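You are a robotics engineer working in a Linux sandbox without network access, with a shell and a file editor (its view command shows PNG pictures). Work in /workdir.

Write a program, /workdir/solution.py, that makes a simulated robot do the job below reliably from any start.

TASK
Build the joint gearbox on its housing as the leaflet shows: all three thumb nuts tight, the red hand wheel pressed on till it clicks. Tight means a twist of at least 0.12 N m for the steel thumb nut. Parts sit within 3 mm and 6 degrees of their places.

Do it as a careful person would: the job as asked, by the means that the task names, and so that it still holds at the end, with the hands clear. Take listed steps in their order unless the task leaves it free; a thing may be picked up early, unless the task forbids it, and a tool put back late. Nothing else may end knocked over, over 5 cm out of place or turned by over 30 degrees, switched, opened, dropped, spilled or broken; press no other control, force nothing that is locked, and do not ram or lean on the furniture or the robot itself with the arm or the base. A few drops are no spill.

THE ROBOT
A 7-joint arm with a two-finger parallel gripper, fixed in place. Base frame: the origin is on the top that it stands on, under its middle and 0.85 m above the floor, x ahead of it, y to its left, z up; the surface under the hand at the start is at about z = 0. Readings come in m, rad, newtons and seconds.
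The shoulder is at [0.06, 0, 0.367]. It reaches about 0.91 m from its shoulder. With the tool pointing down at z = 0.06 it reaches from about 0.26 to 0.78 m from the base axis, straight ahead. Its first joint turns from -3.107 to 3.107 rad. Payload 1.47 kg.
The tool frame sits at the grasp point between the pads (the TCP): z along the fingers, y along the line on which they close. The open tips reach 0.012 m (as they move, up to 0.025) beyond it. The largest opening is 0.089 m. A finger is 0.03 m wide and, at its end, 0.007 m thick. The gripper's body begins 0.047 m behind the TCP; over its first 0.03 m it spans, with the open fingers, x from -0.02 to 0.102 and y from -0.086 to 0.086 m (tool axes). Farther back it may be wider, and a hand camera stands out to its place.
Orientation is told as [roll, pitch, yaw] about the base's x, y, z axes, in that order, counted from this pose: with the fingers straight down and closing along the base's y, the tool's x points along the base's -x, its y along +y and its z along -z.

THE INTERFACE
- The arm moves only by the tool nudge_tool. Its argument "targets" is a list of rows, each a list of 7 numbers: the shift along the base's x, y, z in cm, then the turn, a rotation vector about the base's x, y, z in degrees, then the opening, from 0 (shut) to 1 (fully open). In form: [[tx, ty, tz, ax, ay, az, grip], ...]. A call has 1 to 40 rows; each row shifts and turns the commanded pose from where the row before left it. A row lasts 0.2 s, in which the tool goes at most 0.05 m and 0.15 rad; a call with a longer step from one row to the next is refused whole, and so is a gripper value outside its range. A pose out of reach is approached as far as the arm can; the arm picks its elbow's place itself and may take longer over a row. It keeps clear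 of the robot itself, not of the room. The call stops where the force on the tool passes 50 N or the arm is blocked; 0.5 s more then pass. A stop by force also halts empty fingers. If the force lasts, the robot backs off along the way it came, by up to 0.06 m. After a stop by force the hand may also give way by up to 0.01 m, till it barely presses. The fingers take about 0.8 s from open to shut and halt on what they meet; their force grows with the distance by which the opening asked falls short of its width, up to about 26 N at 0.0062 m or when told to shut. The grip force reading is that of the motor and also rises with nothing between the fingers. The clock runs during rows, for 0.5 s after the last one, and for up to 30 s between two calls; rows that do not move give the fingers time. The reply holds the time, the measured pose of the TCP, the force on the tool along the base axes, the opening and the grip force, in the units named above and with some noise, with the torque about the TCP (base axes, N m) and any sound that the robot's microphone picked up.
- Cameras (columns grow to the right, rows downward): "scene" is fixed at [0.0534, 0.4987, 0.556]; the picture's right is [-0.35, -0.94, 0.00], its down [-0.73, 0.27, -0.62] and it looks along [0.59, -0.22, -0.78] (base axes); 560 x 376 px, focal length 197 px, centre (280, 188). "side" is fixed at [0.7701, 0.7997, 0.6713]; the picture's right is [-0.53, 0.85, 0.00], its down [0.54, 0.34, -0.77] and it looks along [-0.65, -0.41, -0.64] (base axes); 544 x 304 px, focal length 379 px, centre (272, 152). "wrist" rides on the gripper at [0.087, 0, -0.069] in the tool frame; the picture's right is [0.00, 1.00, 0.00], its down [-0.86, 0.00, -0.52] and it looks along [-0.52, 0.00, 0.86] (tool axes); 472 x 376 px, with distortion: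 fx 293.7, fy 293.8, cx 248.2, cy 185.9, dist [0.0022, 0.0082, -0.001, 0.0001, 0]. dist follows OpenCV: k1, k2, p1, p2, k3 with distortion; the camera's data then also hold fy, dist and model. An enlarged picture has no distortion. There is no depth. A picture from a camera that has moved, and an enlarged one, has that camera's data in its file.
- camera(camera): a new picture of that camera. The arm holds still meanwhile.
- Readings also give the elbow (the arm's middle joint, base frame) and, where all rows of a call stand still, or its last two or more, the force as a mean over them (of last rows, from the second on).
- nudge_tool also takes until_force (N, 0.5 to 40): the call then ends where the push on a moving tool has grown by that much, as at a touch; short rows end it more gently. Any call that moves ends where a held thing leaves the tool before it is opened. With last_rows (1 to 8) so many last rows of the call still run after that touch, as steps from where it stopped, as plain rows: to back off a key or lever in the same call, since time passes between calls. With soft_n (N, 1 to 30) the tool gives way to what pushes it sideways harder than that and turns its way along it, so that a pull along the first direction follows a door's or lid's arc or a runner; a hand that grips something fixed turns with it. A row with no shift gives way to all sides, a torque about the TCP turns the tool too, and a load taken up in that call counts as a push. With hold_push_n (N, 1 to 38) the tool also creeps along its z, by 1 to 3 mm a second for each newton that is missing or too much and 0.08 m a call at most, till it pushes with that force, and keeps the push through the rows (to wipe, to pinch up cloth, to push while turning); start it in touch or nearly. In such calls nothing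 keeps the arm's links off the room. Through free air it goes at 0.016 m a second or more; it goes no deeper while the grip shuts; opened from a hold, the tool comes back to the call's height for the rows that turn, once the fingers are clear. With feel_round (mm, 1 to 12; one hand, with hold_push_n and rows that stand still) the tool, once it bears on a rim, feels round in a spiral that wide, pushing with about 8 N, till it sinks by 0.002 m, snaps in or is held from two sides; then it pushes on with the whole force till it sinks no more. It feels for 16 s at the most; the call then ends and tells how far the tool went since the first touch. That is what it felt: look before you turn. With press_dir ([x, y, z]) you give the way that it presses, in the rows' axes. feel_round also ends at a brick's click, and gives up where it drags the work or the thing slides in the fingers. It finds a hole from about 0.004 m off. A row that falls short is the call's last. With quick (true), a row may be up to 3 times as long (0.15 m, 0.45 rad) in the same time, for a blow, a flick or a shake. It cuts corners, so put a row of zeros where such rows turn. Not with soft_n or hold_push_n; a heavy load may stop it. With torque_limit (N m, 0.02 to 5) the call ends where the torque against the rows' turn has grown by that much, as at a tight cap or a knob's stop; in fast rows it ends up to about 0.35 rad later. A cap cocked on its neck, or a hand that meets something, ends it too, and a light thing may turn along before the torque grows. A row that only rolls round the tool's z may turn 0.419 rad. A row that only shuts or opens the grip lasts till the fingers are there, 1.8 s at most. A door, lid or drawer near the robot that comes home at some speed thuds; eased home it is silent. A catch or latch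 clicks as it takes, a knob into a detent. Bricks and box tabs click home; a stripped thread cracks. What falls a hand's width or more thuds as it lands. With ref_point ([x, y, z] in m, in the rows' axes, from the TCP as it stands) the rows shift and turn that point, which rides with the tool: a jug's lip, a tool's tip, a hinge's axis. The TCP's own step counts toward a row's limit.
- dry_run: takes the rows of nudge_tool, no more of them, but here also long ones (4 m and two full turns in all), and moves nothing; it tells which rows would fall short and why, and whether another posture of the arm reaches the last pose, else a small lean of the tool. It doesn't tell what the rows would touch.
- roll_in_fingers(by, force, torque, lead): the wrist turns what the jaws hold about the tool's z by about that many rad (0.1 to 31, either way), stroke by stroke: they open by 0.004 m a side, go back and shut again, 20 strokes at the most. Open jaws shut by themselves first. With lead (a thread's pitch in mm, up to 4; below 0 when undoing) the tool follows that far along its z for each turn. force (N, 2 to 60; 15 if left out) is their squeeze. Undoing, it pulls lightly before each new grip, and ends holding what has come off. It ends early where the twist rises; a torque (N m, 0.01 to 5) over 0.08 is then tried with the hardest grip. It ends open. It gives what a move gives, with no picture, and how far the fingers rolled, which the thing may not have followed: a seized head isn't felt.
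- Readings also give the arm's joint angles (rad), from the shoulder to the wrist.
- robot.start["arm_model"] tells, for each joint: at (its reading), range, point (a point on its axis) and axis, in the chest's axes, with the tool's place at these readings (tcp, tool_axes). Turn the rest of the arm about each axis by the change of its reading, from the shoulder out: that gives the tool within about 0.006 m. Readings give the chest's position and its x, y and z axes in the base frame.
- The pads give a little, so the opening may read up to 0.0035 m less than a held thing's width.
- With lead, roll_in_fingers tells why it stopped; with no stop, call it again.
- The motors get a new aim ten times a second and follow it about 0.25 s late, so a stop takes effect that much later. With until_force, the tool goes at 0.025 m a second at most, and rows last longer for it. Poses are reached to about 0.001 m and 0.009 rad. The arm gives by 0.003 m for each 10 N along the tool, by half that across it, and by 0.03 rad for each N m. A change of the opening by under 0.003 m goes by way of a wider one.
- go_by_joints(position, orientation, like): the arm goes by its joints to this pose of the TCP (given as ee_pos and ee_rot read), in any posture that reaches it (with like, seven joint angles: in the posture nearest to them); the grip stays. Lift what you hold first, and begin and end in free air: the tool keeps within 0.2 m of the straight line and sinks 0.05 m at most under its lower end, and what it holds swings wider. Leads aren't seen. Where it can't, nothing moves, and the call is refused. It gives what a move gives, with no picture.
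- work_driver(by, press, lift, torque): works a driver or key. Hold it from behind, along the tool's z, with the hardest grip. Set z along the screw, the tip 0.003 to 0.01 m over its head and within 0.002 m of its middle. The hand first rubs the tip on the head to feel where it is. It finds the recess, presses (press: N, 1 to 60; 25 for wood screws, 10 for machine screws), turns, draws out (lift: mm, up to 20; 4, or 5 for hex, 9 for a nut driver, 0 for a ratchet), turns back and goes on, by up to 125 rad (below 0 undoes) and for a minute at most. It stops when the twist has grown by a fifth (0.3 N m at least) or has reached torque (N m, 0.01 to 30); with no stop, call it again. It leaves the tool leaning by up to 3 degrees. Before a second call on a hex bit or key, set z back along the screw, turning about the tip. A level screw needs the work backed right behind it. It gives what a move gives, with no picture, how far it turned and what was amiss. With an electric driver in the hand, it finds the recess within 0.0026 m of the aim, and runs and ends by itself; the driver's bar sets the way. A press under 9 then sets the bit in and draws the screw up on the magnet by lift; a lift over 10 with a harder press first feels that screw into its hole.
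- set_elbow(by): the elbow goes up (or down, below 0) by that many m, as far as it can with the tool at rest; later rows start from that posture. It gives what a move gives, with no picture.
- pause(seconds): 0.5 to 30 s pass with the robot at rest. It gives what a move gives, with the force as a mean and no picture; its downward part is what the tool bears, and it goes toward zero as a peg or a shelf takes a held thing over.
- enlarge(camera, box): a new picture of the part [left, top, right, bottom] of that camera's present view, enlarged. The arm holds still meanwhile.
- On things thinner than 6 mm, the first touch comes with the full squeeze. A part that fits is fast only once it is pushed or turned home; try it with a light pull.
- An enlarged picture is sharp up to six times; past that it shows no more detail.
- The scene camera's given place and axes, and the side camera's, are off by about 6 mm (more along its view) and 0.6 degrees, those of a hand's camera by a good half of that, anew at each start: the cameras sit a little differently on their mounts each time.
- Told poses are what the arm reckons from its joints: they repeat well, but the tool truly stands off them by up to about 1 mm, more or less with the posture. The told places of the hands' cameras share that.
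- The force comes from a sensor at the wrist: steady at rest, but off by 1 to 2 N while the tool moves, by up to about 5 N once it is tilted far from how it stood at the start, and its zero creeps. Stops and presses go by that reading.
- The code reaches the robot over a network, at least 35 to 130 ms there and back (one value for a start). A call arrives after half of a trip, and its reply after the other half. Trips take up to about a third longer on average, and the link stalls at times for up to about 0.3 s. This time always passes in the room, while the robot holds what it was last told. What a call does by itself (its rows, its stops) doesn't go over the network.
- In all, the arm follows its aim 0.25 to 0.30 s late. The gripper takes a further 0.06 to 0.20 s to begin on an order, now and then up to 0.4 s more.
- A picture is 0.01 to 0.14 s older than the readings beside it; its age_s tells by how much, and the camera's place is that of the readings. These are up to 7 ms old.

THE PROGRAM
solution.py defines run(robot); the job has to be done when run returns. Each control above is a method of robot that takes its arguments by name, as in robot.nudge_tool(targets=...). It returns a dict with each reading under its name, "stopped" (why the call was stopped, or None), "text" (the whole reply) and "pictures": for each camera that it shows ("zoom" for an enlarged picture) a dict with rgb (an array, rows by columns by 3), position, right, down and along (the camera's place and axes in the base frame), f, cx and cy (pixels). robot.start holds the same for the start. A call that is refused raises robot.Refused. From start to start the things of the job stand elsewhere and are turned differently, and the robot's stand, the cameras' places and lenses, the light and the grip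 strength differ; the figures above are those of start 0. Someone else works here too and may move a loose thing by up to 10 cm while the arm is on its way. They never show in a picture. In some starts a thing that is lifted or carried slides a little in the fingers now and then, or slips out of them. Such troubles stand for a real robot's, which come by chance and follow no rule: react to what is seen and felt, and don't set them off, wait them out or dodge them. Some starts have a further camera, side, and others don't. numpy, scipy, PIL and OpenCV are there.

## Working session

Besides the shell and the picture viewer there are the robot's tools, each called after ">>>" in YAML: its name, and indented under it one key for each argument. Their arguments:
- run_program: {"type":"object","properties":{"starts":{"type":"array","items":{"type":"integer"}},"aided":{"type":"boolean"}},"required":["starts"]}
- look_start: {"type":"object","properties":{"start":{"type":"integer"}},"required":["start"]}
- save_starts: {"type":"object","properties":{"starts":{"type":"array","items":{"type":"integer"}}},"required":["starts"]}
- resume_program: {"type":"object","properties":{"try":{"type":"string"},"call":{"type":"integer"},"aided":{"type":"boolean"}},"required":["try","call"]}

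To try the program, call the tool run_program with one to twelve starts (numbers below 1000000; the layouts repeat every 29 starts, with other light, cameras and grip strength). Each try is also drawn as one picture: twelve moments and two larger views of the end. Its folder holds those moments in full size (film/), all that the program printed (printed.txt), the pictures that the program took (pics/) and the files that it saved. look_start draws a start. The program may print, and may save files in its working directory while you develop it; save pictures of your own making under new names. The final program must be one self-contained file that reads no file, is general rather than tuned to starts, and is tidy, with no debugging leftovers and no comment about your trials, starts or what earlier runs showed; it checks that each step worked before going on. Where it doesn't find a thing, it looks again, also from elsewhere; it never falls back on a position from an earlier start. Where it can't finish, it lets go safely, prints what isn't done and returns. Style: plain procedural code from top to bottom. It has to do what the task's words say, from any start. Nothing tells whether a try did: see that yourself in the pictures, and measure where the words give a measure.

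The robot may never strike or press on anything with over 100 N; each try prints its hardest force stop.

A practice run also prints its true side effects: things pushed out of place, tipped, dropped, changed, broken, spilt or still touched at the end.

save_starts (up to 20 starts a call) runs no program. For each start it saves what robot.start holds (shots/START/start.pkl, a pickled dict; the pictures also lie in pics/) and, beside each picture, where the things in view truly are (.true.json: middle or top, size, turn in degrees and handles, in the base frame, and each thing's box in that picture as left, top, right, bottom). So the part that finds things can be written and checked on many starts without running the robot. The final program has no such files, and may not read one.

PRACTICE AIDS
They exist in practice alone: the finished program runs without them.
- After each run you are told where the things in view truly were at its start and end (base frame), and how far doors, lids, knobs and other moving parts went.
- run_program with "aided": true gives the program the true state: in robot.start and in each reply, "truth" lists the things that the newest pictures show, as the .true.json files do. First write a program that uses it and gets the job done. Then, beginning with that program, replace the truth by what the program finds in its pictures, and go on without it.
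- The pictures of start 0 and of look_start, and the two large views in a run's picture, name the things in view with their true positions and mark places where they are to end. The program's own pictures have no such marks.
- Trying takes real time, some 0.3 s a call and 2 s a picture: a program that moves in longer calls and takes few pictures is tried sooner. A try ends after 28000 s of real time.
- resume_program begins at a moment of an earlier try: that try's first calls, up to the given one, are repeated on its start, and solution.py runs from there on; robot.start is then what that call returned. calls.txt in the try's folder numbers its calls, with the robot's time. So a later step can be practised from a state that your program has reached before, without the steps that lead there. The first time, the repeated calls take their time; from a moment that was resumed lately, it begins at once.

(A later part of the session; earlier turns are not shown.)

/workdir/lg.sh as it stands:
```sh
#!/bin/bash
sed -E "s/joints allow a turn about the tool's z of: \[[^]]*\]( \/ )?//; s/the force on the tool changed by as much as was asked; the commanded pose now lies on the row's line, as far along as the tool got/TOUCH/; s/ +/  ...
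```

```bash
cd /workdir && cat dev/l_hand.py
```

```text
# ---------------------------------------------------------------- close looks

def span_of(kind):
    return 1.15 * np.hypot(2 * radius_of(kind), height_of(kind)) + 0.012


def edges_among(thing):
    """The function that tells which edges of a thing show past the things round it."""
    return edges_for(thing["kind"], [other for other in world["fixed"][:1] + world["parts"]
                                     if other is not thing and distance(other["pose"], thing["pose"]) < 0.13])


def best_fit(part, starts, view, slack, slack_axes=np.eye(3)):
    """Fits a part to a view from several poses, the first by choice. Returns the best fit and its score."""
    fits = [fit(edges_among(part), start, [view], np.array([2.5, 1.5, 1, 0.6, 0.5]) * MM, slack, slack_axes,
                Z * height_of(part["kind"]) / 2) for start in starts]
    return max(fits, key=lambda entry: entry[1] + 0.03 * (entry is fits[0]))


def look_closely(part):
    """Corrects the pose of a loose part from where the hand hovers. Tells whether the part is there."""
    kind, frame = part["kind"], part["pose"]
    view = close_up(middle_of(part), span_of(kind))
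    tilt = 1e-5 if abs(frame[2, 2]) > 0.9999 else 2 * DEG
    starts = [frame] + [shifted(frame, shift) for shift in 3 * MM * radial(around(6))]
    found, score = best_fit(part, starts, view, [5 * MM, 5 * MM, 1e-6, tilt, tilt, 10 * DEG])
    colour = 1 if kind in GREY else colour_overlap(kind, found, [cut_out(view, kind, middle_of(part))])
    log(" close", kind, "%.2f %.2f" % (score, colour), (found - frame)[:3, 3] * 1e3, twist_between(frame, found) / DEG)  # DEV
    snap("close_" + kind, view, [(edges_among(part), found)])  # DEV
    if score < 0.5 or colour < 0.4 and score < 0.75:
        return False
    part["pose"] = right_way_round(found, [view]) if kind == "wheel" else found
    return True


def measure_hold():
    """Looks how the part sits between the fingers, where it may have slid. Tells whether it could be made out."""
    if not holding():
        return False
    part = arm["held"]
    view = close_up(middle_of(part), span_of(part["kind"]) + 8 * MM)
    up, across = way_up(arm["tool"]), arm["tool"][:3, 1]
    pinch = apply(arm["tool"], Z * (fingertip(arm["width"]) - 5 * MM))
    starts = [pose(pinch - up * slide * MM, turn(across * swivel * DEG)) @ shifted(part["pose"], -pinch)
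              for swivel in (0, -12, 12) for slide in (0, -4, 4, 8, 12)]
    found, score = best_fit(part, starts, view, [0.3 * MM, 0.3 * MM, 1.5 * MM, 1 * DEG, 4 * DEG, 2 * DEG],
                            np.column_stack([np.cross(across, up), across, up]))
    log(" hold", part["kind"], "%.2f" % score, (middle_of({**part, "pose": found}) - middle_of(part)) @ np.column_stack([np.cross(across, up), across, up]) * 1e3, twist_between(part["pose"], found) @ np.column_stack([np.cross(across, up), across, up]) / DEG, "w %.1f" % (arm["width"] * 1e3))  # DEV
    snap("hold_" + part["kind"], view, [(edges_among(part), found)])  # DEV
    if score > 0.5:
        part["pose"], arm["hold"] = found, inverse(arm["tool"]) @ found
    return score > 0.5


def refit(part, view):
    """Corrects where a part stands on the housing, within its play."""
    found, score = best_fit(part, [part["pose"]], view, [MM, MM, 1e-6, 1e-6, 1e-6, 5 * DEG])
    if score > 0.5:
        part["pose"] = found


def sight_housing():
    """Measures the housing and what is on it from here, since the arm errs a little differently in each posture."""
    known = world["housing"]
    view = close_up(apply(known, Z * 0.02), 0.15)
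    edges = []
    for thing in world["fixed"][:1] + built("roller", "ring"):
        own, local = edges_among(thing)(thing["pose"], view), inverse(known) @ thing["pose"]
        edges.append(np.hstack([apply(local, own[:, :3]), own[:, 3:] @ local[:3, :3].T]))
    found, score = fit(lambda *_: np.vstack(edges), known, [view], np.array([3, 2, 1.2, 0.8, 0.5, 0.5]) * MM,
                       [2 * MM, 2 * MM, 0.5 * MM, 1e-6, 1e-6, 0.5 * DEG])
    if score > 0.5:
        for thing in world["fixed"][:1] + built():
            thing["pose"] = found @ inverse(known) @ thing["pose"]
        world["housing"] = found
        for part in built("shaft", "bearing", "disc"):
            refit(part, view)
    log("  sight %.2f" % score, (found - known)[:3, 3] * 1e3, "z %.1f yaw %.2f" % (found[2, 3] * 1e3, heading(found) / DEG), *["%s %s %.1f" % (p["kind"][0], (inverse(found) @ p["pose"])[:2, 3] * 1e3, misfit(p)) for p in built("shaft", "bearing", "disc")])  # DEV
    snap("sight", view, [(lambda *_: np.vstack(edges), found)] + [(edges_among(p), p["pose"]) for p in built("shaft", "bearing", "disc")])  # DEV
    return view


def inspect(part):
    """Looks, from other sides too if need be, how a part sits over its seat. Tells whether it is there."""
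    for wrist in (None, -1.5, 1.5):
        if wrist is None or stand_over(seat_for(part)[:3, 3] * [1, 1, 0] + Z * 0.15, wrist):
            sight_housing()
            seat = seat_for(part)
            view = close_up(apply(seat, Z * (height_of(part["kind"]) / 2 + 6 * MM)), span_of(part["kind"]) + 0.012)
            found, score = best_fit(part, [shifted(seat, Z * height * MM) for height in range(0, 22, 3)], view,
                                    [0.3 * MM, 0.3 * MM, 3 * MM, 1 * DEG, 1 * DEG, 10 * DEG])
            log(" seat", part["kind"], "%.2f" % score, (found - seat)[:3, 3] * 1e3, twist_between(seat, found) / DEG, "misfit %.1f" % misfit({**part, "pose": found}))  # DEV
            snap("seat_" + part["kind"], view, [(edges_among(part), found)])  # DEV
            if score > 0.58:
                part["pose"] = found
                return True
    return False


def misfit(part):
    """How far the shaft is turned from its place, or the disc is in the rollers' way; one is as much as may be."""
    local = inverse(world["housing"]) @ part["pose"]
    if part["kind"] == "disc":
        lobes = apply(local, rim(0, 0, DISC_RADIUS, 0.01, 720)[:, :3])[:, :2] / MM
        return (7.6 - cKDTree(lobes).query(PINS)[0].min()) / 0.65
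    return abs(heading(local)) / (6 * DEG) if part["kind"] == "shaft" else 0.0


# ---------------------------------------------------------------- handling a part

def stand_over(place, wrist):
    """Takes the hand, pointing down, to a place, with its wrist near an angle. Tells whether it got there."""
    tools = np.array([pose(place, turn(Z * angle) @ TOOL_DOWN) for angle in around(36)])
    costs, joints = pose_costs(tools, 0 * Z, arm["width"])
    best = (costs + 3 * np.abs(joints[:, 6] - wrist)).argmin()
    return costs[best] < np.inf and travel(tools[best], joints[best]) and glide(tools[best])


def holding():
    """Whether a part is between the fingers; its pose is brought up to date."""
    if arm["held"]:
        arm["held"]["pose"] = arm["tool"] @ arm["hold"]
        if arm["width"] < 5 * MM:
            arm["held"] = None
    return bool(arm["held"])


def let_go(rise=HOVER):
    """Opens the fingers a little and draws them up."""
    holding()
    arm["held"] = None
    set_fingers(max(arm["opening"], min(arm["width"] + PLAY, FULL_OPENING)))
    glide(shifted(arm["aim"], max(rise, HOVER) * way_up(arm["aim"])), speed=0.08, rest=1)


def take(part, way):
    """Goes to a part and closes the fingers on it. Tells whether the hand has it."""
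    planned, back = part["pose"], HOVER * way_up(way["tool"])
    world["failed ways"].append(way["tool"])
    set_fingers(way["opening"])
    if not (travel(shifted(way["tool"], back), way["joints"]) and glide(shifted(way["tool"], back))):
        return False
    if not look_closely(part):
        world["doubts"].append(planned)
        find_again(part)
        return False
    tool, leeway = part["pose"] @ inverse(way["hold"]), 6 * MM if part.get("replanned") else 2.5 * MM
    if np.linalg.norm(apply(tool - way["tool"], Z * 0.02)) > leeway or np.linalg.norm(twist_between(tool, way["tool"])) > 40 * leeway:
        world["failed ways"].pop()
        part["replanned"] = True
        return False
    glide(shifted(tool, 0.8 * back))
    glide(tool, speed=0.02, until_force=8)
    down = is_at(tool, 3 * MM)
    if down:
        set_fingers(0, rest=1)
    log(" grip %.1f of %.1f" % (arm["width"] * 1e3, way["width"] * 1e3), arm["force"], (arm["tool"] - tool)[:3, 3] * 1e3)  # DEV
    least = 8 * MM if way["tilts"] == LYING else way["width"] - 4.5 * MM
    if not (down and least < arm["width"] < way["width"] + 2.5 * MM):
        set_fingers(way["opening"])
        glide(shifted(tool, 2 * back), speed=0.08)
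        find_again(part)
        return False
    arm["held"], arm["hold"] = part, inverse(arm["tool"]) @ part["pose"]
    arm["hold"][1, 3] = way["hold"][1, 3]
    world["failed ways"].pop()
    return True


def lift():
    """Draws the held part up, off the pins and the shaft if it is over the housing."""
    local = inverse(world["housing"]) @ arm["tool"] @ arm["hold"]
    rise = 0.064 - local[2, 3] if np.hypot(*local[:2, 3]) < FLOOR_RADIUS else HOVER
    glide(shifted(arm["aim"], Z * max(rise, 0)), speed=0.06)


def carry(goals, rise):
    """Brings the held part over the best of the goals, and returns that goal, or None."""
    for _ in range(3):
        if holding():
            cost, goal, joints = best_goal(arm["held"], arm["hold"], arm["width"], goals, rise, arm["joints"])
            if cost == np.inf:
                log("  no goal")  # DEV
                break
            above = shifted(goal @ inverse(arm["hold"]), Z * rise)
            if travel(above, joints) and glide(above) and holding():
                return goal
            goals = goals[np.abs(goals - goal).max((1, 2)) > 1e-9]
    return None


def set_down(part, tilts):
    """Sets the held part down on open ground, or else right under the hand."""
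    kind = part["kind"]
    goal = carry(resting_poses(kind, arm["hold"], free_spots(part), tilts), HOVER)
    if goal is not None:
        if glide(shifted(arm["aim"], -Z * (HOVER - 0.01)), until_force=6):
            glide(shifted(arm["aim"], -Z * 0.016), speed=0.008, until_force=3)
    elif holding():
        glide(shifted(arm["aim"], -Z * arm["aim"][2, 3]), speed=0.02, until_force=4)
    let_go()
    part["detours"] = part.get("detours", 0) + 1
    if goal is None or tilts == LYING:
        find_again(part, 0.13 if goal is None else 0.07)
    else:
        place = part["pose"][:3, 3]
        part["pose"] = pose([*place[:2], level_under(place)], turn_onto(goal[:3, 2], Z) @ goal[:3, :3])


def lower(part, seat, height):
    """Lowers the held part to a height over its seat, or till it meets something. Returns how high it is then."""
    outward = unit((seat - world["housing"])[:3, 3] * [1, 1, 0])
    seated = seat @ inverse(arm["hold"])

    def tool_at(level):
        return shifted(seated, Z * level + outward * MM * np.interp(level / MM, *SWERVES.get(part["kind"], ([0], [0]))))

    level = (part["pose"] - seat)[2, 3]
    glide(tool_at(level))
    levels = np.linspace(level, height - 0.5 * MM, int(abs(level - height) / (2.2 * MM)) + 2)
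    if not send([tool_at(level) for level in levels[1:]], until_force=8) and holding():
        arm["aim"] = tool_at((arm["tool"] - seated)[2, 3])
    log("  over %.1f" % ((arm["tool"] - seated)[2, 3] * 1e3), (arm["tool"] - seated)[:2, 3] * 1e3, arm["force"])  # DEV
    return (arm["tool"] - seated)[2, 3]


def put_on(part, height):
    """Brings the held part down to a height over its seat, feeling for the way where it catches. Tells if it did."""
    enough = max(release_heights(part["kind"])) + 2 * MM
    for feeling in (0, 2, 3):
        if not measure_hold():
            return False
        sight_housing()
        seat = seat_for(part)
        level = lower(part, seat, height)
        if level > enough and feeling and holding():
            glide(arm["aim"], hold_push_n=8, feel_round=feeling, press_dir=[0, 0, -1])
            glide(shifted(arm["aim"], Z * 1.5 * MM))
            level = (arm["tool"] @ arm["hold"] - seat)[2, 3]
            log("  felt %.1f" % (level * 1e3))  # DEV
        if level < enough:
            return holding()
        glide(shifted(arm["aim"], Z * 6 * MM), speed=0.04, rest=1)
    return False


def true_up(part):
    """Shifts and turns the held shaft or disc on its seat till it is seen to stand as the leaflet shows."""
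    for attempt in range(6):
        view = sight_housing()
        part["pose"] = pose([*middle_of(part)[:2], world["housing"][2, 3]]) @ spun(heading(part["pose"]))
        refit(part, view)
        for bearing in built("bearing"):
            bearing["pose"] = part["pose"]
        home = pose(apply(world["housing"], X * CAM * (part["kind"] == "disc")), seat_for(part)[:3, :3])
        log("  true up %.2f" % misfit(part), (part["pose"] - home)[:2, 3] * 1e3, twist_between(home, part["pose"])[2:] / DEG, arm["force"])  # DEV
        if misfit(part) < 0.4 + 0.05 * attempt:
            break
        glide(home @ inverse(part["pose"]) @ arm["aim"], rest=1)


def screw_down(nut):
    """Turns a nut down its stud, stroke by stroke. Tells whether it came tight."""
    width = 2 * radius_of("nut")
    reach = fingertip(width) + 4.5 * MM
    set_fingers(width + 8 * MM)
    if not stand_over(nut["pose"][:3, 3] + Z * (reach + 0.022), -2.75):
        return False
    height, idle, tight = (nut["pose"] - seat_for(nut))[2, 3], [], False
    sight_housing()
    seat = seat_for(nut)

    def tool_at(level):
        return pose(seat[:3, 3] + Z * (reach + max(level, 0)), turn_onto(arm["aim"][:3, 2], -Z) @ arm["aim"][:3, :3])

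    if glide(tool_at(height + 0.014)) and glide(tool_at(height), until_force=8):
        for stroke in range(int(height / (0.85 * MM)) + 4):
            if stroke:
                arm["opening"], tool = width + 8 * MM, tool_at(height - stroke * 0.9 * MM)
                back = np.linspace(0, 2.85 + min(arm["joints"][6], 2.8), 15)
                send([arm["aim"], *(tool @ spun(-angle) for angle in back)])
            idle.append(arm["twist"])
            arm["opening"], tool = 0, shifted(arm["aim"], -Z * 1.1 * MM)
            free = send([arm["aim"], *(tool @ spun(0.4 * row) for row in range(15))], torque_limit=0.15)
            twists = [arm["twist"] - np.mean(idle)]
            while (not free or twists[0] > 0.08) and len(twists) < 7 and not tight:
                glide(arm["aim"] @ spun(0.06))
                twists.append(arm["twist"] - np.mean(idle))
                tight = len(twists) > 3 and np.mean(twists[-3:]) > TIGHT
            log("  stroke", stroke, "z %.1f j %.2f w %.1f" % ((arm["tool"] - seat)[2, 3] * 1e3 - reach * 1e3, arm["joints"][6], arm["width"] * 1e3), np.array(twists), arm["force"])  # DEV
            if tight:
                break
    set_fingers(width + 8 * MM)
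    glide(shifted(arm["aim"], Z * HOVER), speed=0.08, rest=1)
    return tight


def clicked():
    return any("snap" in sound or "click" in sound for sound in arm["sounds"])


def press_home(wheel):
    """Presses the wheel on with the shut fingers, harder each time. Tells whether it has clicked."""
    if clicked():
        return True
    set_fingers(0)
    if stand_over(apply(wheel["pose"], Z * height_of("wheel")) + Z * (fingertip(0) + 0.012), arm["joints"][6]):
        above = arm["aim"]
        for force in (22, 30, 40):
            if not clicked():
                glide(shifted(above, -Z * 0.03), speed=0.006, until_force=force)
                glide(above, speed=0.05)
        glide(shifted(above, Z * 0.02))
    set_fingers(0.05, rest=1)
    return clicked()


# ---------------------------------------------------------------- the job

def accept(part):
    """Checks a part that was put on, makes it fast if it has to be, and counts it as built if it sits as it should."""
    fasten = {"nut": screw_down, "wheel": press_home}.get(part["kind"])
    seen, fast = inspect(part), not fasten
    if seen and fasten and on_seat(part):
        fast = fasten(part)
        seen = inspect(part)
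    if not seen:
        find_again(part)
    elif fast and on_seat(part, 1.8 * MM) and misfit(part) < 1:
        seat = seat_for(part)
        level = pose([*middle_of(part)[:2], seat[2, 3]]) @ spun(heading(part["pose"]))
        part.update(built=True, pose=seat if COUNTS[part["kind"]] > 1 else level)


def move(part, way):
    """Takes a part in a planned way to its seat, or to open ground."""
    kind = part["kind"]
    log(kind.upper(), apply(inverse(world["board"]), middle_of(part)) * 1e3, "tilt %.0f" % (angle_between(part["pose"][:3, 2], Z) / DEG), "STAGE %.0f" % (way["tilts"][1] / DEG) if way["tilts"] else "", "lean %.0f slant %.0f cost %.1f" % (angle_between(way["hold"][:3, 2], -Z) / DEG, angle_between(way["tool"][:3, 2], -Z) / DEG, way["cost"]))  # DEV
    if not take(part, way):
        return
    arm["sounds"] = []
    goal = None if way["tilts"] else release_poses(part)[0]
    if way["tilts"] or not on_seat(part):
        lift()
        if holding() and not way["tilts"]:
            goal = carry(release_poses(part), rise_of(kind))
    if goal is not None and put_on(part, (goal - seat_for(part))[2, 3]):
        if kind in ("shaft", "disc"):
            true_up(part)
        let_go(rise_of(kind))
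        accept(part)
    elif holding():
        if goal is not None:
            lift()
        set_down(part, way["tilts"] or upright_tilts(kind))
    else:
        log("  SLIPPED", middle_of(part) * 1e3)  # DEV
        let_go()
        find_again(part)


def work_on(kind):
    """Makes one attempt at bringing a part of a kind to its place, or nearer to it."""
    keep_state(kind)  # DEV
    waiting = next((part for part in loose(kind) if on_seat(part)), None)
    if waiting and kind not in ("shaft", "disc"):
        if stand_over(waiting["pose"][:3, 3] * [1, 1, 0] + Z * 0.14, arm["joints"][6]):
            accept(waiting)
        if kind in ("nut", "wheel") or not any(part is waiting for part in loose(kind)):
            return
    if not loose(kind) and not search(kind):
        return
    part, way = plan_next(kind)
    if part is None:
        log("NO PLAN", kind, [middle_of(p) for p in loose(kind)])  # DEV
        world["doubts"].append(loose(kind)[0]["pose"])
        find_again(loose(kind)[0], 0.08)
        return
    move(part, way)
    if kind == "roller" and any(on_seat(roller) for roller in loose(kind)):  # it hangs on the disc's rim
        built("disc")[0]["built"] = False


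def steps_left():
    return [kind for kind in HEIGHTS for _ in range(COUNTS[kind] - len(built(kind)))]


def run(robot):
    robot = Counting(robot)  # DEV
    arm.update(robot=robot, model=robot.start["arm_model"], chest=np.array(robot.start["chest position"]), sounds=[],
               lens=as_view(robot.start["pictures"]["wrist"]), correction=np.eye(4), opening=FULL_OPENING, held=None)
    world.update({"parts": [], "failed ways": [], "doubts": []})
    note(robot.start)
    arm["mount"] = inverse(arm["tool"]) @ arm["lens"]["camera"]
    arm["shoulder"] = forward(arm["joints"])[1][0, 0]
    if survey() or survey():
        fewest, failures = len(steps_left()), 0
        while steps_left() and failures < 10:
            work_on(steps_left()[0])
            failures = 0 if len(steps_left()) < fewest else failures + 1
            fewest = min(fewest, len(steps_left()))
    glide(shifted(arm["aim"], Z * 0.06))
    keep_state("end")  # DEV
    print("Not done: " + ", ".join(steps_left()) if steps_left() else "The gearbox is built.")
```

```bash
cd /workdir; ./lg.sh runs/011_start29/log.txt | cut -c1-200 | grep -v "stroke" | head -220
```

```text
14|31 calib 0.99 [-5.83 -2.89 0.26] [-0.02 -0.27 -0.06]
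17|37 true up 0.88 [264.7 412.39 38. ]
20|44 true up 0.86 [263.45 410.96 38. ]
24|52 true up 0.86 [265.39 409.7 38. ]
24|52 tilt [0.2 0.16] left [ 0.07 0.2 0.19 -0.29 -0.26 0.09]
155|467 bore 28.1
155|555 found [(disc, 0.87, [197, 266, 28], 0), (flange, 0.9, [195, 156, 37], 0), (ring, 0.84, [320, 176, 29], 0), (wheel, 0.88, [126, 366, 18], 39), (shaft, 0.82, [386, 299, 44], 0), (roller, 0.86, [
155|556 SHAFT [ 121.09 -112.25 43.75] tilt 0 lean 0 slant 0 cost 0.1
159|580 close shaft 0.94 0.91 [ 0.35 -0.72 0. ] [ 0. 0. -1.42]
162|587 grip 12.2 of 12.0 [-0.18 0.16 -0.04] [ 0.33 0.39 -0.38]
167|598 hold shaft 0.91 [ 0.01 -0.05 0.17] [ 0. 0.18 -0.05] w 12.2
168|600 sight 0.80 [ 0.38 -0.52 0.57] z 38.6 yaw -0.11
170|613 over 0.4 [0.1 0.45] [-0.4 0. -0.1]
171|615 sight 0.82 [ 0.09 0.23 -0.09] z 38.5 yaw -0.10
171|615 true up 0.07 [0.48 0.14] [-0.41] [-0.4 0. -0.1]
174|621 sight 0.81 [ 0.02 -0.24 0.11] z 38.6 yaw -0.13
175|622 seat shaft 0.92 [-0.07 -0.11 -0.47] [0.18 0.12 1.81] misfit 0.3
175|623 BEARING [ 18.17 -115.95 24. ] tilt 0 lean 0 slant 0 cost 0.5
180|629 close bearing 0.95 1.00 [ 0.39 -0.83 0. ] [-0. -0. 0.]
183|637 grip 31.2 of 32.0 [-0.45 0.34 -0.15] [ 0.22 -0.03 0.29]
188|649 hold bearing 0.99 [-0.25 -0.32 0.18] [ 0.03 -0.15 0. ] w 31.2
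189|651 sight 0.80 [-0.28 0.06 -0.07] z 38.5 yaw -0.13 s [-0.41 -0.25] 0.6
191|667 send {until_force: 8} err [0.42 0.26 4.76] F [-0.1 0.2 -0.1] w 31.2 stopped in row 30: TOUCH
191|667 over 4.3 [0.42 0.26] [-0.1 0.2 -0.1]
193|673 hold bearing 0.98 [-0.04 0.34 0.51] [-0.02 -7.95 -0.01] w 31.2
194|675 sight 0.83 [ 0.31 0.01 -0.05] z 38.5 yaw -0.06 s [ 0.41 -1.15] 0.5
196|681 over 0.7 [0.27 0.52] [-0.6 -0.2 2.7]
199|689 sight 0.82 [-0.19 0.01 -0.18] z 38.3 yaw -0.10 s [ 0.17 -0.52] 0.5
200|690 seat bearing 0.92 [ 0.14 -0.03 0.51] [ 0.08 -0.04 -0. ] misfit 0.0
200|690 DISC [ -68.23 -145. 28. ] tilt 0 lean 0 slant 0 cost 0.8
205|696 close disc 0.90 0.78 [ 0.61 -0.54 0. ] [ 0. -0. -0.12]
208|702 grip 39.9 of 41.0 [-0.57 0.62 0.47] [-0.32 0.57 0.16]
213|715 hold disc 0.89 [-0.32 -0.08 0.5 ] [ 0.14 -0.02 -0.04] w 39.9
214|717 sight 0.79 [-0.1 -0.05 0.27] z 38.6 yaw -0.08 s [ 0.17 -0.52] 0.5 b [ 3.3 -0.42] 0.0
216|732 over 0.1 [0.15 0.99] [-0.5 -0.6 4.3]
217|734 sight 0.83 [ 0.15 -0.06 -0.05] z 38.5 yaw -0.13 s [ 0.25 -0.48] 0.5 b [ 3.3 -0.42] 0.0
217|734 true up 1.24 [0.16 0.7 ] [-0.08] [-0.5 -0.6 4.3]
219|742 sight 0.82 [0.05 0.15 0.06] z 38.6 yaw -0.08 s [ 0.43 -0.53] 0.5 b [3.16 0.7 ] 0.0
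219|742 true up 0.67 [0.14 0.3 ] [-0.05] [-0.4 0.9 4.7]
221|749 sight 0.82 [-0. 0.02 -0.01] z 38.6 yaw -0.06 s [ 0.33 -0.46] 0.5 b [3.14 0.3 ] 0.0
221|749 true up 0.25 [0.05 0.04] [-0.06] [0.2 1.4 3.1]
224|757 sight 0.82 [-0.05 -0.11 -0.13] z 38.4 yaw -0.08 s [ 0.31 -0.26] 0.5 b [3.05 0.04] 0.0
225|758 seat disc 0.93 [-0.19 -0.09 0.28] [ 0.13 0.04 -0.15] misfit 0.3
225|760 ROLLER [-96.14 -54.81 28. ] tilt 0 lean 8 slant 8 cost 0.9
226|762 send {} err [-0.08 0.08 -2.06] F [-0.09 0.5 0.1 ] w 20.5 
230|768 close roller 0.98 0.93 [-0.45 -0.38 0. ] [ 0. -0. -0.]
233|775 grip 14.1 of 14.0 [-0.09 0.89 0.01] [-0.33 0.44 -0.11]
237|781 hold roller 0.99 [-0.04 0.14 0.27] [0.01 0.31 0. ] w 14.1
238|783 sight 0.79 [-0.4 0.45 0.28] z 38.7 yaw 0.08 d [ 2.98 -0.28] 0.7 s [ 0.38 -0.38] 0.5 b [3.05 0.04] 0.0
240|794 over -0.2 [-0.16 -0.12] [-0.4 0.4 0.4]
243|800 sight 0.80 [ 0.21 -0.06 -0.06] z 38.6 yaw 0.05 d [ 2.98 -0.32] 0.8 s [ 0.32 -0.37] 0.5 b [3.05 0.04] 0.0
244|801 seat roller 0.98 [-0.06 0.25 -0.3 ] [-0.04 -0.09 -0. ] misfit 0.0
244|801 ROLLER [-28.03 133.28 28. ] tilt 0 lean 0 slant 0 cost 0.7
249|806 close roller 0.99 0.90 [-0.48 -0.8 0. ] [ 0. -0. 0.]
252|812 grip 13.7 of 14.0 [-0.06 0.59 0.1 ] [-0.07 -0.57 -0.03]
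257|824 hold roller 0.97 [-0.07 0.04 0.55] [-0.12 0.44 0. ] w 13.7
258|825 sight 0.79 [ 0.04 -0.1 0.04] z 38.7 yaw -0.10 d [ 3.03 -0.14] 0.5 s [ 0.46 -0.05] 0.5 b [3.05 0.04] 0.0
260|835 over 18.6 [-0.15 -0.06] [-0.4 0.2 0. ]
263|841 sight 0.79 [-0.09 0.21 -0.1 ] z 38.6 yaw -0.11 d [ 3.03 -0.16] 0.5 s [ 0.38 -0.15] 0.5 b [3.05 0.04] 0.0
264|842 seat roller 0.93 [ 0.05 -0.2 0.23] [ 0.25 0.01 -0.01] misfit 0.0
264|842 ROLLER [-133.25 6.35 10. ] tilt 0 lean 7 slant 8 cost 1.0
268|846 close roller 0.92 0.84 [-0.64 -0.47 0. ] [0. 0. 0.]
271|854 grip 13.3 of 14.0 [-0.3 0.66 0.14] [ 0.12 -0.41 0.09]
275|863 hold roller 0.99 [-0.1 0.12 0.5 ] [ 0.15 0.4 -0. ] w 13.3
276|864 sight 0.77 [-0.21 0.09 0.15] z 38.7 yaw 0.01 d [ 2.99 -0.3 ] 0.7 s [ 0.3 -0.34] 0.5 b [3.05 0.04] 0.0
278|880 over 0.0 [-0.07 -0.26] [-0.8 0.5 -0.1]
281|886 sight 0.77 [ 0.05 -0.35 0.07] z 38.8 yaw 0.03 d [ 2.96 -0.27] 0.7 s [ 0.15 -0.32] 0.5 b [3.05 0.04] 0.0
282|887 seat roller 0.94 [ 0.01 -0.01 -0.52] [ 0.21 -0.02 0. ] misfit 0.0
282|888 ROLLER [113.49 82.16 28. ] tilt 0 lean 0 slant 0 cost 0.7
287|894 close roller 0.97 0.82 [-0.84 -0.05 0. ] [ 0. -0. -0.]
290|900 grip 14.1 of 14.0 [-0.09 0.41 0.11] [-0.45 0.02 0.17]
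294|907 hold roller 0.96 [-0.07 -0.03 0.23] [-0.15 0.26 0. ] w 14.1
295|908 sight 0.79 [ 0.51 -0. 0.41] z 39.2 yaw -0.04 d [ 3.03 -0.06] 0.3 s [ 0.24 -0.15] 0.5 b [3.05 0.04] 0.0
297|918 over 18.4 [-0.17 0.27] [-0.2 0.8 -0.1]
300|923 sight 0.75 [-0.02 0.05 -0.04] z 39.2 yaw -0.06 d [ 3. -0.08] 0.3 s [ 0.12 -0.21] 0.5 b [3.05 0.04] 0.0
301|924 seat roller 0.97 [-0.14 -0.05 0.09] [0.24 0.06 0. ] misfit 0.0
301|924 ROLLER [ 80.14 157.13 28. ] tilt 0 lean 0 slant 0 cost 0.7
305|928 close roller 0.97 0.87 [-0.81 -0.16 0. ] [ 0. -0. -0.]
308|934 grip 14.1 of 14.0 [-0.19 0.41 0.08] [-0.11 0.08 0.17]
312|942 hold roller 0.95 [-0.13 0.32 0.08] [-0.33 0.43 0.01] w 14.1
313|943 sight 0.80 [-0.08 -0.24 -0.2 ] z 39.0 yaw -0.06 d [ 3.03 -0.14] 0.4 s [ 0.12 -0.21] 0.5 b [3.05 0.04] 0.0
315|952 over 19.7 [-0.24 0.34] [-2.1 1.8 0.5]
318|957 sight 0.78 [0.05 0.33 0.04] z 39.0 yaw -0.07 d [ 3.09 -0.1 ] 0.4 s [0.46 0.11] 0.5 b [3.05 0.04] 0.0
319|958 seat roller 0.96 [-0.03 0.25 0.4 ] [0.14 0.05 0. ] misfit 0.0
319|958 ROLLER [-178.3 142.48 10. ] tilt 0 lean 0 slant 0 cost 0.7
324|964 close roller 0.96 0.79 [-0.7 -0.57 0. ] [ 0. -0. -0.]
327|969 grip 13.7 of 14.0 [-0.4 0.54 -0.23] [ 0.12 -0.21 -0.23]
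332|978 hold roller 0.95 [-0.09 0.16 -0.35] [-0.21 -0.3 -0. ] w 13.7
333|979 sight 0.75 [ 0.04 -0.02 -0.45] z 38.6 yaw -0.08 d [ 3.02 -0.17] 0.5 s [0.46 0.11] 0.5 b [3.05 0.04] 0.0
335|991 over 18.7 [-0.61 0.22] [-2.8 1.4 0.6]
338|997 sight 0.76 [-0.15 -0.06 0.18] z 38.7 yaw -0.13 d [ 2.91 -0.17] 0.4 s [0.46 0.11] 0.5 b [3.05 0.04] 0.0
339|998 seat roller 0.93 [-0.14 -0.1 0.46] [ 0.13 0.04 -0.01] misfit 0.0
339|999 ROLLER [-150.27 242.54 10. ] tilt 0 lean 0 slant 0 cost 0.7
343|1005 close roller 0.96 0.78 [-0.94 -0.61 0. ] [ 0. -0. -0.]
346|1009 grip 14.1 of 14.0 [-0.29 0.47 -0.41] [-0.01 0.34 -0.23]
350|1017 hold roller 0.98 [-0.08 0.09 0.29] [-0.2 0.2 0.01] w 14.1
351|1018 sight 0.79 [-0.56 0.08 -0.69] z 38.0 yaw -0.13 d [ 3.06 -0.14] 0.5 s [ 0.38 -0.06] 0.5 b [3.05 0.04] 0.0
353|1029 over 19.6 [-0.37 -0.18] [-0.2 0.4 -0.3]
356|1034 sight 0.78 [0.01 0.05 0.1 ] z 38.1 yaw -0.14 d [ 3.05 -0.15] 0.5 s [ 0.32 -0.15] 0.5 b [3.05 0.04] 0.0
357|1035 seat roller 0.84 [-0.02 0.07 0.9 ] [ 0.01 -0.09 0. ] misfit 0.0
357|1037 ROLLER [-105.11 303.47 28. ] tilt 0 lean 8 slant 8 cost 1.0
361|1044 close roller 0.96 0.85 [-0.6 -0.73 0. ] [ 0. -0. -0.]
364|1052 grip 13.7 of 14.0 [-0.28 0.34 -0.16] [ 0.36 -0.2 0.25]
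368|1063 hold roller 0.97 [-0.06 0.09 0.42] [0.03 0.25 0. ] w 13.7
369|1064 sight 0.76 [-0.05 -0.08 0.08] z 38.2 yaw 0.01 d [ 3.15 -0.11] 0.5 s [ 0.32 -0.15] 0.5 b [3.05 0.04] 0.0
371|1077 over 18.5 [-0.04 0.33] [-0.4 0.5 -0.6]
374|1084 sight 0.75 [0.09 0.05 0.15] z 38.4 yaw 0.05 d [ 3.16 -0.13] 0.6 s [ 0.32 -0.15] 0.5 b [3.05 0.04] 0.0
375|1086 seat roller 0.94 [ 0.05 -0.31 -0.14] [ 0.29 0.02 -0.01] misfit 0.0
375|1086 ROLLER [-144.24 287.58 10. ] tilt 0 lean 0 slant 0 cost 0.8
379|1091 close roller 0.94 0.79 [-0.97 -0.64 0. ] [ 0. -0. -0.]
382|1097 grip 13.7 of 14.0 [-0.29 0.41 -0.37] [-0.18 -0.47 -0.23]
386|1107 hold roller 0.98 [-0.1 0.18 0.19] [-0.18 0.33 0. ] w 13.7
387|1108 sight 0.78 [ 0.01 -0.1 -0.36] z 38.0 yaw -0.12 d [ 3.02 -0.15] 0.4 s [ 0.02 -0.03] 0.5 b [3.05 0.04] 0.0
389|1120 over 19.3 [-0.17 -0.09] [-0.2 0.2 -0.6]
392|1127 sight 0.77 [-0.03 -0.06 0.04] z 38.1 yaw -0.12 d [ 3.03 -0.12] 0.4 s [ 0.01 -0.08] 0.5 b [3.05 0.04] 0.0
393|1129 seat roller 0.90 [-0. -0.03 0.5 ] [ 0.06 -0.04 -0. ] misfit 0.0
393|1129 RING [ 55.14 -235.33 30. ] tilt 0 lean 0 slant 0 cost 0.4
397|1140 close ring 0.91 1.00 [0.34 0.04 0. ] [0. 0. 0.01]
400|1150 grip 26.2 of 27.4 [-2.41 0.59 0.28] [-0.98 0.12 0.04]
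405|1171 hold ring 0.88 [-0.04 0.43 0.43] [-0.2 -0.05 -0.12] w 26.2
406|1174 sight 0.76 [ 0.02 0.23 -0.25] z 37.8 yaw -0.17 d [ 2.99 -0.23] 0.5 s [-0.2 -0.14] 0.5 b [3.05 0.04] 0.0
408|1187 over 0.8 [-0.09 0.09] [-0.6 -0.4 -0.3]
411|1195 sight 0.75 [ 0.77 -0.04 0.74] z 38.6 yaw -0.21 d [ 2.81 -0.24] 0.4 s [-0.08 -0.17] 0.5 b [3.05 0.04] 0.0
412|1198 seat ring 0.95 [-0.88 0.43 0.05] [ 0.01 -0.26 0.17] misfit 0.0
412|1199 NUT [-54.99 246.47 25. ] tilt 0 lean 0 slant 0 cost 0.2
416|1205 close nut 0.10 0.00 [ 0.77 0.1 -0. ] [-0. -0. 0.]
444|1232 LOOKED for nut [0.21 0.66 0. ] 0.13 4 [(0.86, array([252., 669., 25.]), 0)]
444|1233 NUT [-13.06 258.03 25. ] tilt 0 lean 0 slant 0 cost 0.2
448|1238 close nut 0.88 0.85 [-0.42 -1.16 0. ] [ 0. -0. -0.]
451|1246 grip 21.7 of 21.6 [-0.39 0.7 -0.43] [0.06 0.03 0.07]
456|1265 hold nut 0.89 [ 0.05 -0.07 0.88] [-0.05 0.8 0. ] w 21.3
457|1267 sight 0.86 [-0.34 -0.21 0.09] z 38.6 yaw -0.21 d [ 2.8 -0.25] 0.4 s [ 0.2 -0.09] 0.5 b [3.05 0.04] 0.0
459|1278 send {until_force: 8} err [-0. -0.41 0.14] F [-0.7 0.3 -0.4] w 21.3 stopped in row 9: TOUCH
459|1278 over 5.6 [-0. -0.41] [-0.7 0.3 -0.4]
462|1286 sight 0.88 [ 0.27 -0.03 -0.01] z 38.6 yaw -0.14 d [ 2.78 -0.24] 0.4 s [ 0.07 -0.09] 0.5 b [3.05 0.04] 0.0
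463|1288 seat nut 0.88 [ 0.05 -0.07 6.38] [ 0.15 -0.19 0.01] misfit 0.0
467|1296 sight 0.82 [ 0.26 -0.01 -0.1 ] z 38.5 yaw -0.15 d [ 2.83 -0.17] 0.2 s [ 0.05 -0.2 ] 0.5 b [3.05 0.04] 0.0
482|1521 send {torque_limit: 0.15} err [-0.14 0.05 0.05] F [-0.9 0.9 -0.6] w 20.9 stopped in row 14: the torque grew by the amount asked; the commanded pose is now the measured one
488|1537 sight 0.84 [-0.21 0. 0.07] z 38.6 yaw -0.02 d [ 2.78 -0.19] 0.3 s [-0.2 -0.21] 0.5 b [3.05 0.04] 0.0
489|1538 seat nut 0.88 [-0.09 -0.12 0.02] [-0.01 -0.38 0.03] misfit 0.0
489|1538 NUT [ 72.23 269.44 25. ] tilt 0 lean 8 slant 8 cost 0.6
493|1544 close nut 0.90 0.86 [-0.93 0.4 0. ] [ 0. -0. -0.]
496|1551 grip 21.3 of 21.6 [-0.44 0.76 -0.58] [ 0.1 -0.08 -0.05]
501|1562 hold nut 0.86 [-0.03 0.28 0.13] [-0.12 -0.12 0. ] w 21.3
502|1564 sight 0.83 [ 0.14 -0.02 -0.12] z 38.5 yaw -0.04 d [ 2.8 -0.1] 0.2 s [-0.05 0.08] 0.5 b [3.05 0.04] 0.0
504|1571 over 5.8 [-0.5 0.67] [-1.3 0.8 -0.7]
507|1577 sight 0.85 [ 0.28 -0.11 0.31] z 38.8 yaw -0.17 d [ 2.76 -0.15] 0.3 s [-0.03 0.03] 0.5 b [3.05 0.04] 0.0
508|1578 seat nut 0.92 [-0.12 -0.06 6.46] [-0.25 -0.2 0. ] misfit 0.0
512|1586 sight 0.90 [-0.1 -0.08 0.05] z 38.8 yaw -0.09 d [ 2.88 -0.19] 0.4 s [ 0.1 -0.31] 0.5 b [3.05 0.04] 0.0
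527|1787 send {torque_limit: 0.15} err [ 0.42 -0.42 0.17] F [ 0. 0.1 -0.4] w 21.3 stopped in row 13: the torque grew by the amount asked; the commanded pose is now the measured one
533|1807 sight 0.82 [-0.22 0.45 -0.25] z 38.6 yaw -0.14 d [ 2.79 -0.19] 0.3 s [ 0.1 -0.31] 0.5 b [3.05 0.04] 0.0
534|1808 seat nut 0.89 [-0.05 -0.11 0.63] [-0.18 -0.36 0.05] misfit 0.0
534|1809 NUT [ 52.65 326.99 10.8 ] tilt 90 STAGE 90 lean 112 slant 23 cost 6.2
539|1817 close nut 0.87 0.74 [ 0.16 -0.9 0.01] [-0.05 0. 0.64]
541|1819 send {until_force: 8} err [ 0.07 -1.26 4.76] F [-0.1 -2.3 -1. ] w 28.5 stopped in row 8: TOUCH
541|1819 grip 28.5 of 21.6 [-0.1 -2.3 -1. ] [ 0.07 -1.26 4.76]
571|1849 LOOKED for nut [0.32 0.74 0. ] 0.13 4 [(0.86, array([317., 738., 11.]), 90)]
571|1850 NUT [ 52.61 326.8 10.82] tilt 90 STAGE 90 lean 112 slant 22 cost 6.5
575|1863 close nut 0.69 0.90 [ 0.25 1.49 -0.02] [0.15 0.01 2.81]
577|1866 send {until_force: 8} err [0.85 0.05 6.85] F [-0.4 0. 0. ] w 28.5 stopped in row 8: TOUCH
577|1866 grip 28.5 of 21.6 [-0.4 0. 0. ] [0.85 0.05 6.85]
607|1893 LOOKED for nut [0.32 0.74 0. ] 0.13 4 [(0.87, array([317., 738., 11.]), 89)]
607|1898 NUT [ 52.27 327.19 10.82] tilt 90 STAGE 90 lean 112 slant 23 cost 8.3
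611|1908 close nut 0.85 0.75 [ 0.61 -0.94 0.04] [-0.32 -0. 0.11]
614|1911 grip 22.0 of 21.6 [-0.21 0.93 -0.77] [ 0.15 -0.11 0.34]
620|1928 send {until_force: 3} err [0.58 0.36 5.22] F [-0.4 1. -0.6] w 22.0 stopped in row 9: TOUCH
642|1954 LOOKED for nut [0.17 0.54 0. ] 0.07 4 [(0.82, array([165., 541., 29.]), 90)]
642|1954 NUT [-99.86 130.29 28.79] tilt 90 lean 22 slant 68 cost 2.0
647|1964 close nut 0.91 0.84 [ 0.04 -0.81 0.12] [-0.25 -0.94 -0.64]
650|1970 grip 22.0 of 21.6 [-0.53 0.47 -0.91] [ 0.26 0.13 -0.03]
655|1986 hold nut 0.95 [ 0.04 -0.29 0.86] [ 0.09 -0.51 0. ] w 22.0
656|1987 sight 0.85 [-0.04 -1.35 -0.01] z 38.6 yaw 0.04 d [ 2.79 -0.06] 0.2 s [ 0.1 -0.31] 0.5 b [3.05 0.04] 0.0
658|1994 over 6.8 [-0.28 0.37] [-1. 0.5 2.5]
661|2000 sight 0.86 [-0.12 -0.11 -0.41] z 38.2 yaw -0.12 d [ 2.96 -0.2 ] 0.5 s [ 0.25 -0.24] 0.5 b [3.05 0.04] 0.0
662|2001 seat nut 0.89 [-0.15 0. 6.51] [ 0.29 -0.09 -0.01] misfit 0.0
667|2008 sight 0.91 [0.13 0.87 0.61] z 38.8 yaw -0.20 d [ 2.81 -0.2 ] 0.3 s [ 0.22 -0.22] 0.5 b [3.05 0.04] 0.0
682|2206 send {torque_limit: 0.15} err [-0.39 -0.19 0.68] F [-0.5 1.3 -0.3] w 21.3 stopped in row 14: the torque grew by the amount asked; the commanded pose is now the measured one
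688|2226 sight 0.93 [-0.26 0.32 -0.18] z 38.6 yaw -0.11 d [ 2.78 -0.24] 0.4 s [ 0.19 -0.18] 0.5 b [3.05 0.04] 0.0
689|2227 seat nut 0.89 [-0.18 -0.18 0.38] [-0.05 -0.51 0.13] misfit 0.0
689|2229 FLANGE [ -70.17 -255.12 37. ] tilt 0 lean 22 slant 22 cost 1.3
694|2237 close flange 0.91 0.96 [-0.14 -0.35 0. ] [0. 0. 0.85]
697|2245 grip 27.7 of 28.0 [-0.7 1.64 -0.56] [-0.04 0.19 0.38]
702|2257 hold flange 0.92 [-0.18 -0.16 0.16] [-0.1 -0.02 0.01] w 27.7
703|2259 sight 0.91 [ 0.33 -0.44 -0.07] z 38.5 yaw -0.18 d [ 2.8 -0.2] 0.4 s [ 0.19 -0.18] 0.5 b [3.05 0.04] 0.0
705|2276 send {until_force: 8} err [-0.27 0.48 8.35] F [-1.1 1. 0.2] w 27.7 stopped in row 21: TOUCH
705|2276 over 7.8 [-0.27 0.48] [-1.1 1. 0.2]
707|2283 hold flange 0.92 [ 0.03 -0.2 0.15] [ 0.06 0.11 -0.9 ] w 27.7
708|2287 sight 0.88 [-0.14 -0.11 0.05] z 38.6 yaw -0.24 d [2.65 0.48] 0.4 s [ 0.19 -0.18] 0.5 b [3.05 0.04] 0.0
710|2302 send {until_force: 8} err [ 0.46 -0.23 8.44] F [-0.9 1.1 0. ] w 27.7 stopped in row 6: TOUCH
710|2302 over 7.9 [ 0.46 -0.23] [-0.9 1.1 0. ]
711|2429 send {hold_push_n: 8, feel_round: 2, press_dir: [0, 0, -1]} err [-0.14 -0.53 -2.1 ] F [-1.65 1.39 6.54] w 26.2 the tool went since the first touch: [-0.0003, -0.0005, -0.0019]
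712|2435 felt 6.2
713|2441 send {} err [-0.9 -0.9 -3.1] F [ 1.1 4.7 -2.3] w 26.2 
714|2443 hold flange 0.90 [0.27 0.11 1.82] [-0.09 -0.02 -1.38] w 26.2
715|2447 sight 0.88 [ 0.16 -0.19 -0.08] z 38.5 yaw -0.23 d [2.87 0.08] 0.2 s [ 1.05 -0.33] 0.5 b [3.05 0.04] 0.0
716|2452 send {} err [-1.79 -0.91 -2.62] F [-0.1 4.9 0. ] w 26.2 
717|2460 send {until_force: 8} err [-1.79 -1.01 8.14] F [-0.1 2.4 0.1] w 26.2 stopped in row 4: TOUCH
717|2460 over 7.6 [-1.79 -1.01] [-0.1 2.4 0.1]
718|2610 send {hold_push_n: 8, feel_round: 3, press_dir: [0, 0, -1]} err [-0.79 1.29 0.1 ] F [-0.88 1.28 6.42] w 26.2 the tool went since the first touch: [0.0009, 0.0021, 0.0]
719|2618 felt 7.6
720|2626 send {} err [-0.2 -2.1 -3.6] F [-0.6 1.3 -1.4] w 26.2 
721|2634 send {} err [-0.2 -2.7 -3.48] F [-0.7 1.1 -1.4] w 26.2 
722|2637 send {} err [-0.14 -2.59 -3. ] F [-0.2 1.1 -1.3] w 26.2 
723|2640 send {} err [-0.16 -3.1 -3.16] F [-0.8 1.1 -1.3] w 26.2 
724|2641 send {} err [ 0.24 -2.9 -3.16] F [-0.63 0.84 -1.44] w 26.2 
725|2644 send {until_force: 6} err [-0.06 -2.2 -2.96] F [-0.8 1.6 -1.2] w 26.2 
726|2650 send {until_force: 3} err [ 0.44 -1.5 6.04] F [ 0. 1.2 -0.4] w 26.2 stopped in row 6: TOUCH
727|2654 send {} err [ 0.04 -2.4 0.1 ] F [-0.28 1.44 -0.58] w 33.1 
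728|2655 send {} err [-0.24 -2.46 0.7 ] F [-0.4 0.8 -0.9] w 33.1 
728|2655 FLANGE [ -69.74 -171.82 37. ] tilt 0 lean 8 slant 7 cost 0.6
729|2657 send {} err [-0.24 -2.46 0.5 ] F [-0.46 0.8 -1.02] w 35.3 
732|2660 close flange 0.88 0.98 [ 0.11 -0.14 0. ] [ 0. -0. -0.14]
735|2669 grip 26.2 of 28.0 [-0.27 1.37 -0.39] [-0.19 0.01 -0.26]
741|2683 hold flange 0.96 [ 0.09 -0.33 0.46] [0.08 0.13 0.53] w 26.2
742|2686 sight 0.89 [-0.22 0.17 0.23] z 38.7 yaw -0.25 d [3.67 0.71] 1.1 s [ 1.05 -0.33] 0.5 b [3.05 0.04] 0.0
744|2695 send {until_force: 8} err [ 0.17 0.27 33.33] F [-0.2 1.3 -0.5] w 26.2 stopped in row 9: TOUCH
744|2695 over 32.8 [0.17 0.27] [-0.2 1.3 -0.5]
746|2700 hold flange 0.96 [ 0.29 0.39 -0.02] [-0.29 -1.09 0.64] w 26.2
747|2702 sight 0.88 [ 0.34 -0.11 -0.09] z 38.6 yaw -0.27 d [3.65 0.7 ] 1.1 s [ 1.05 -0.33] 0.5 b [3.05 0.04] 0.0
749|2710 send {until_force: 8} err [ 0.4 0.82 33.61] F [-0.5 0.5 -0.1] w 26.2 stopped in row 6: TOUCH
```

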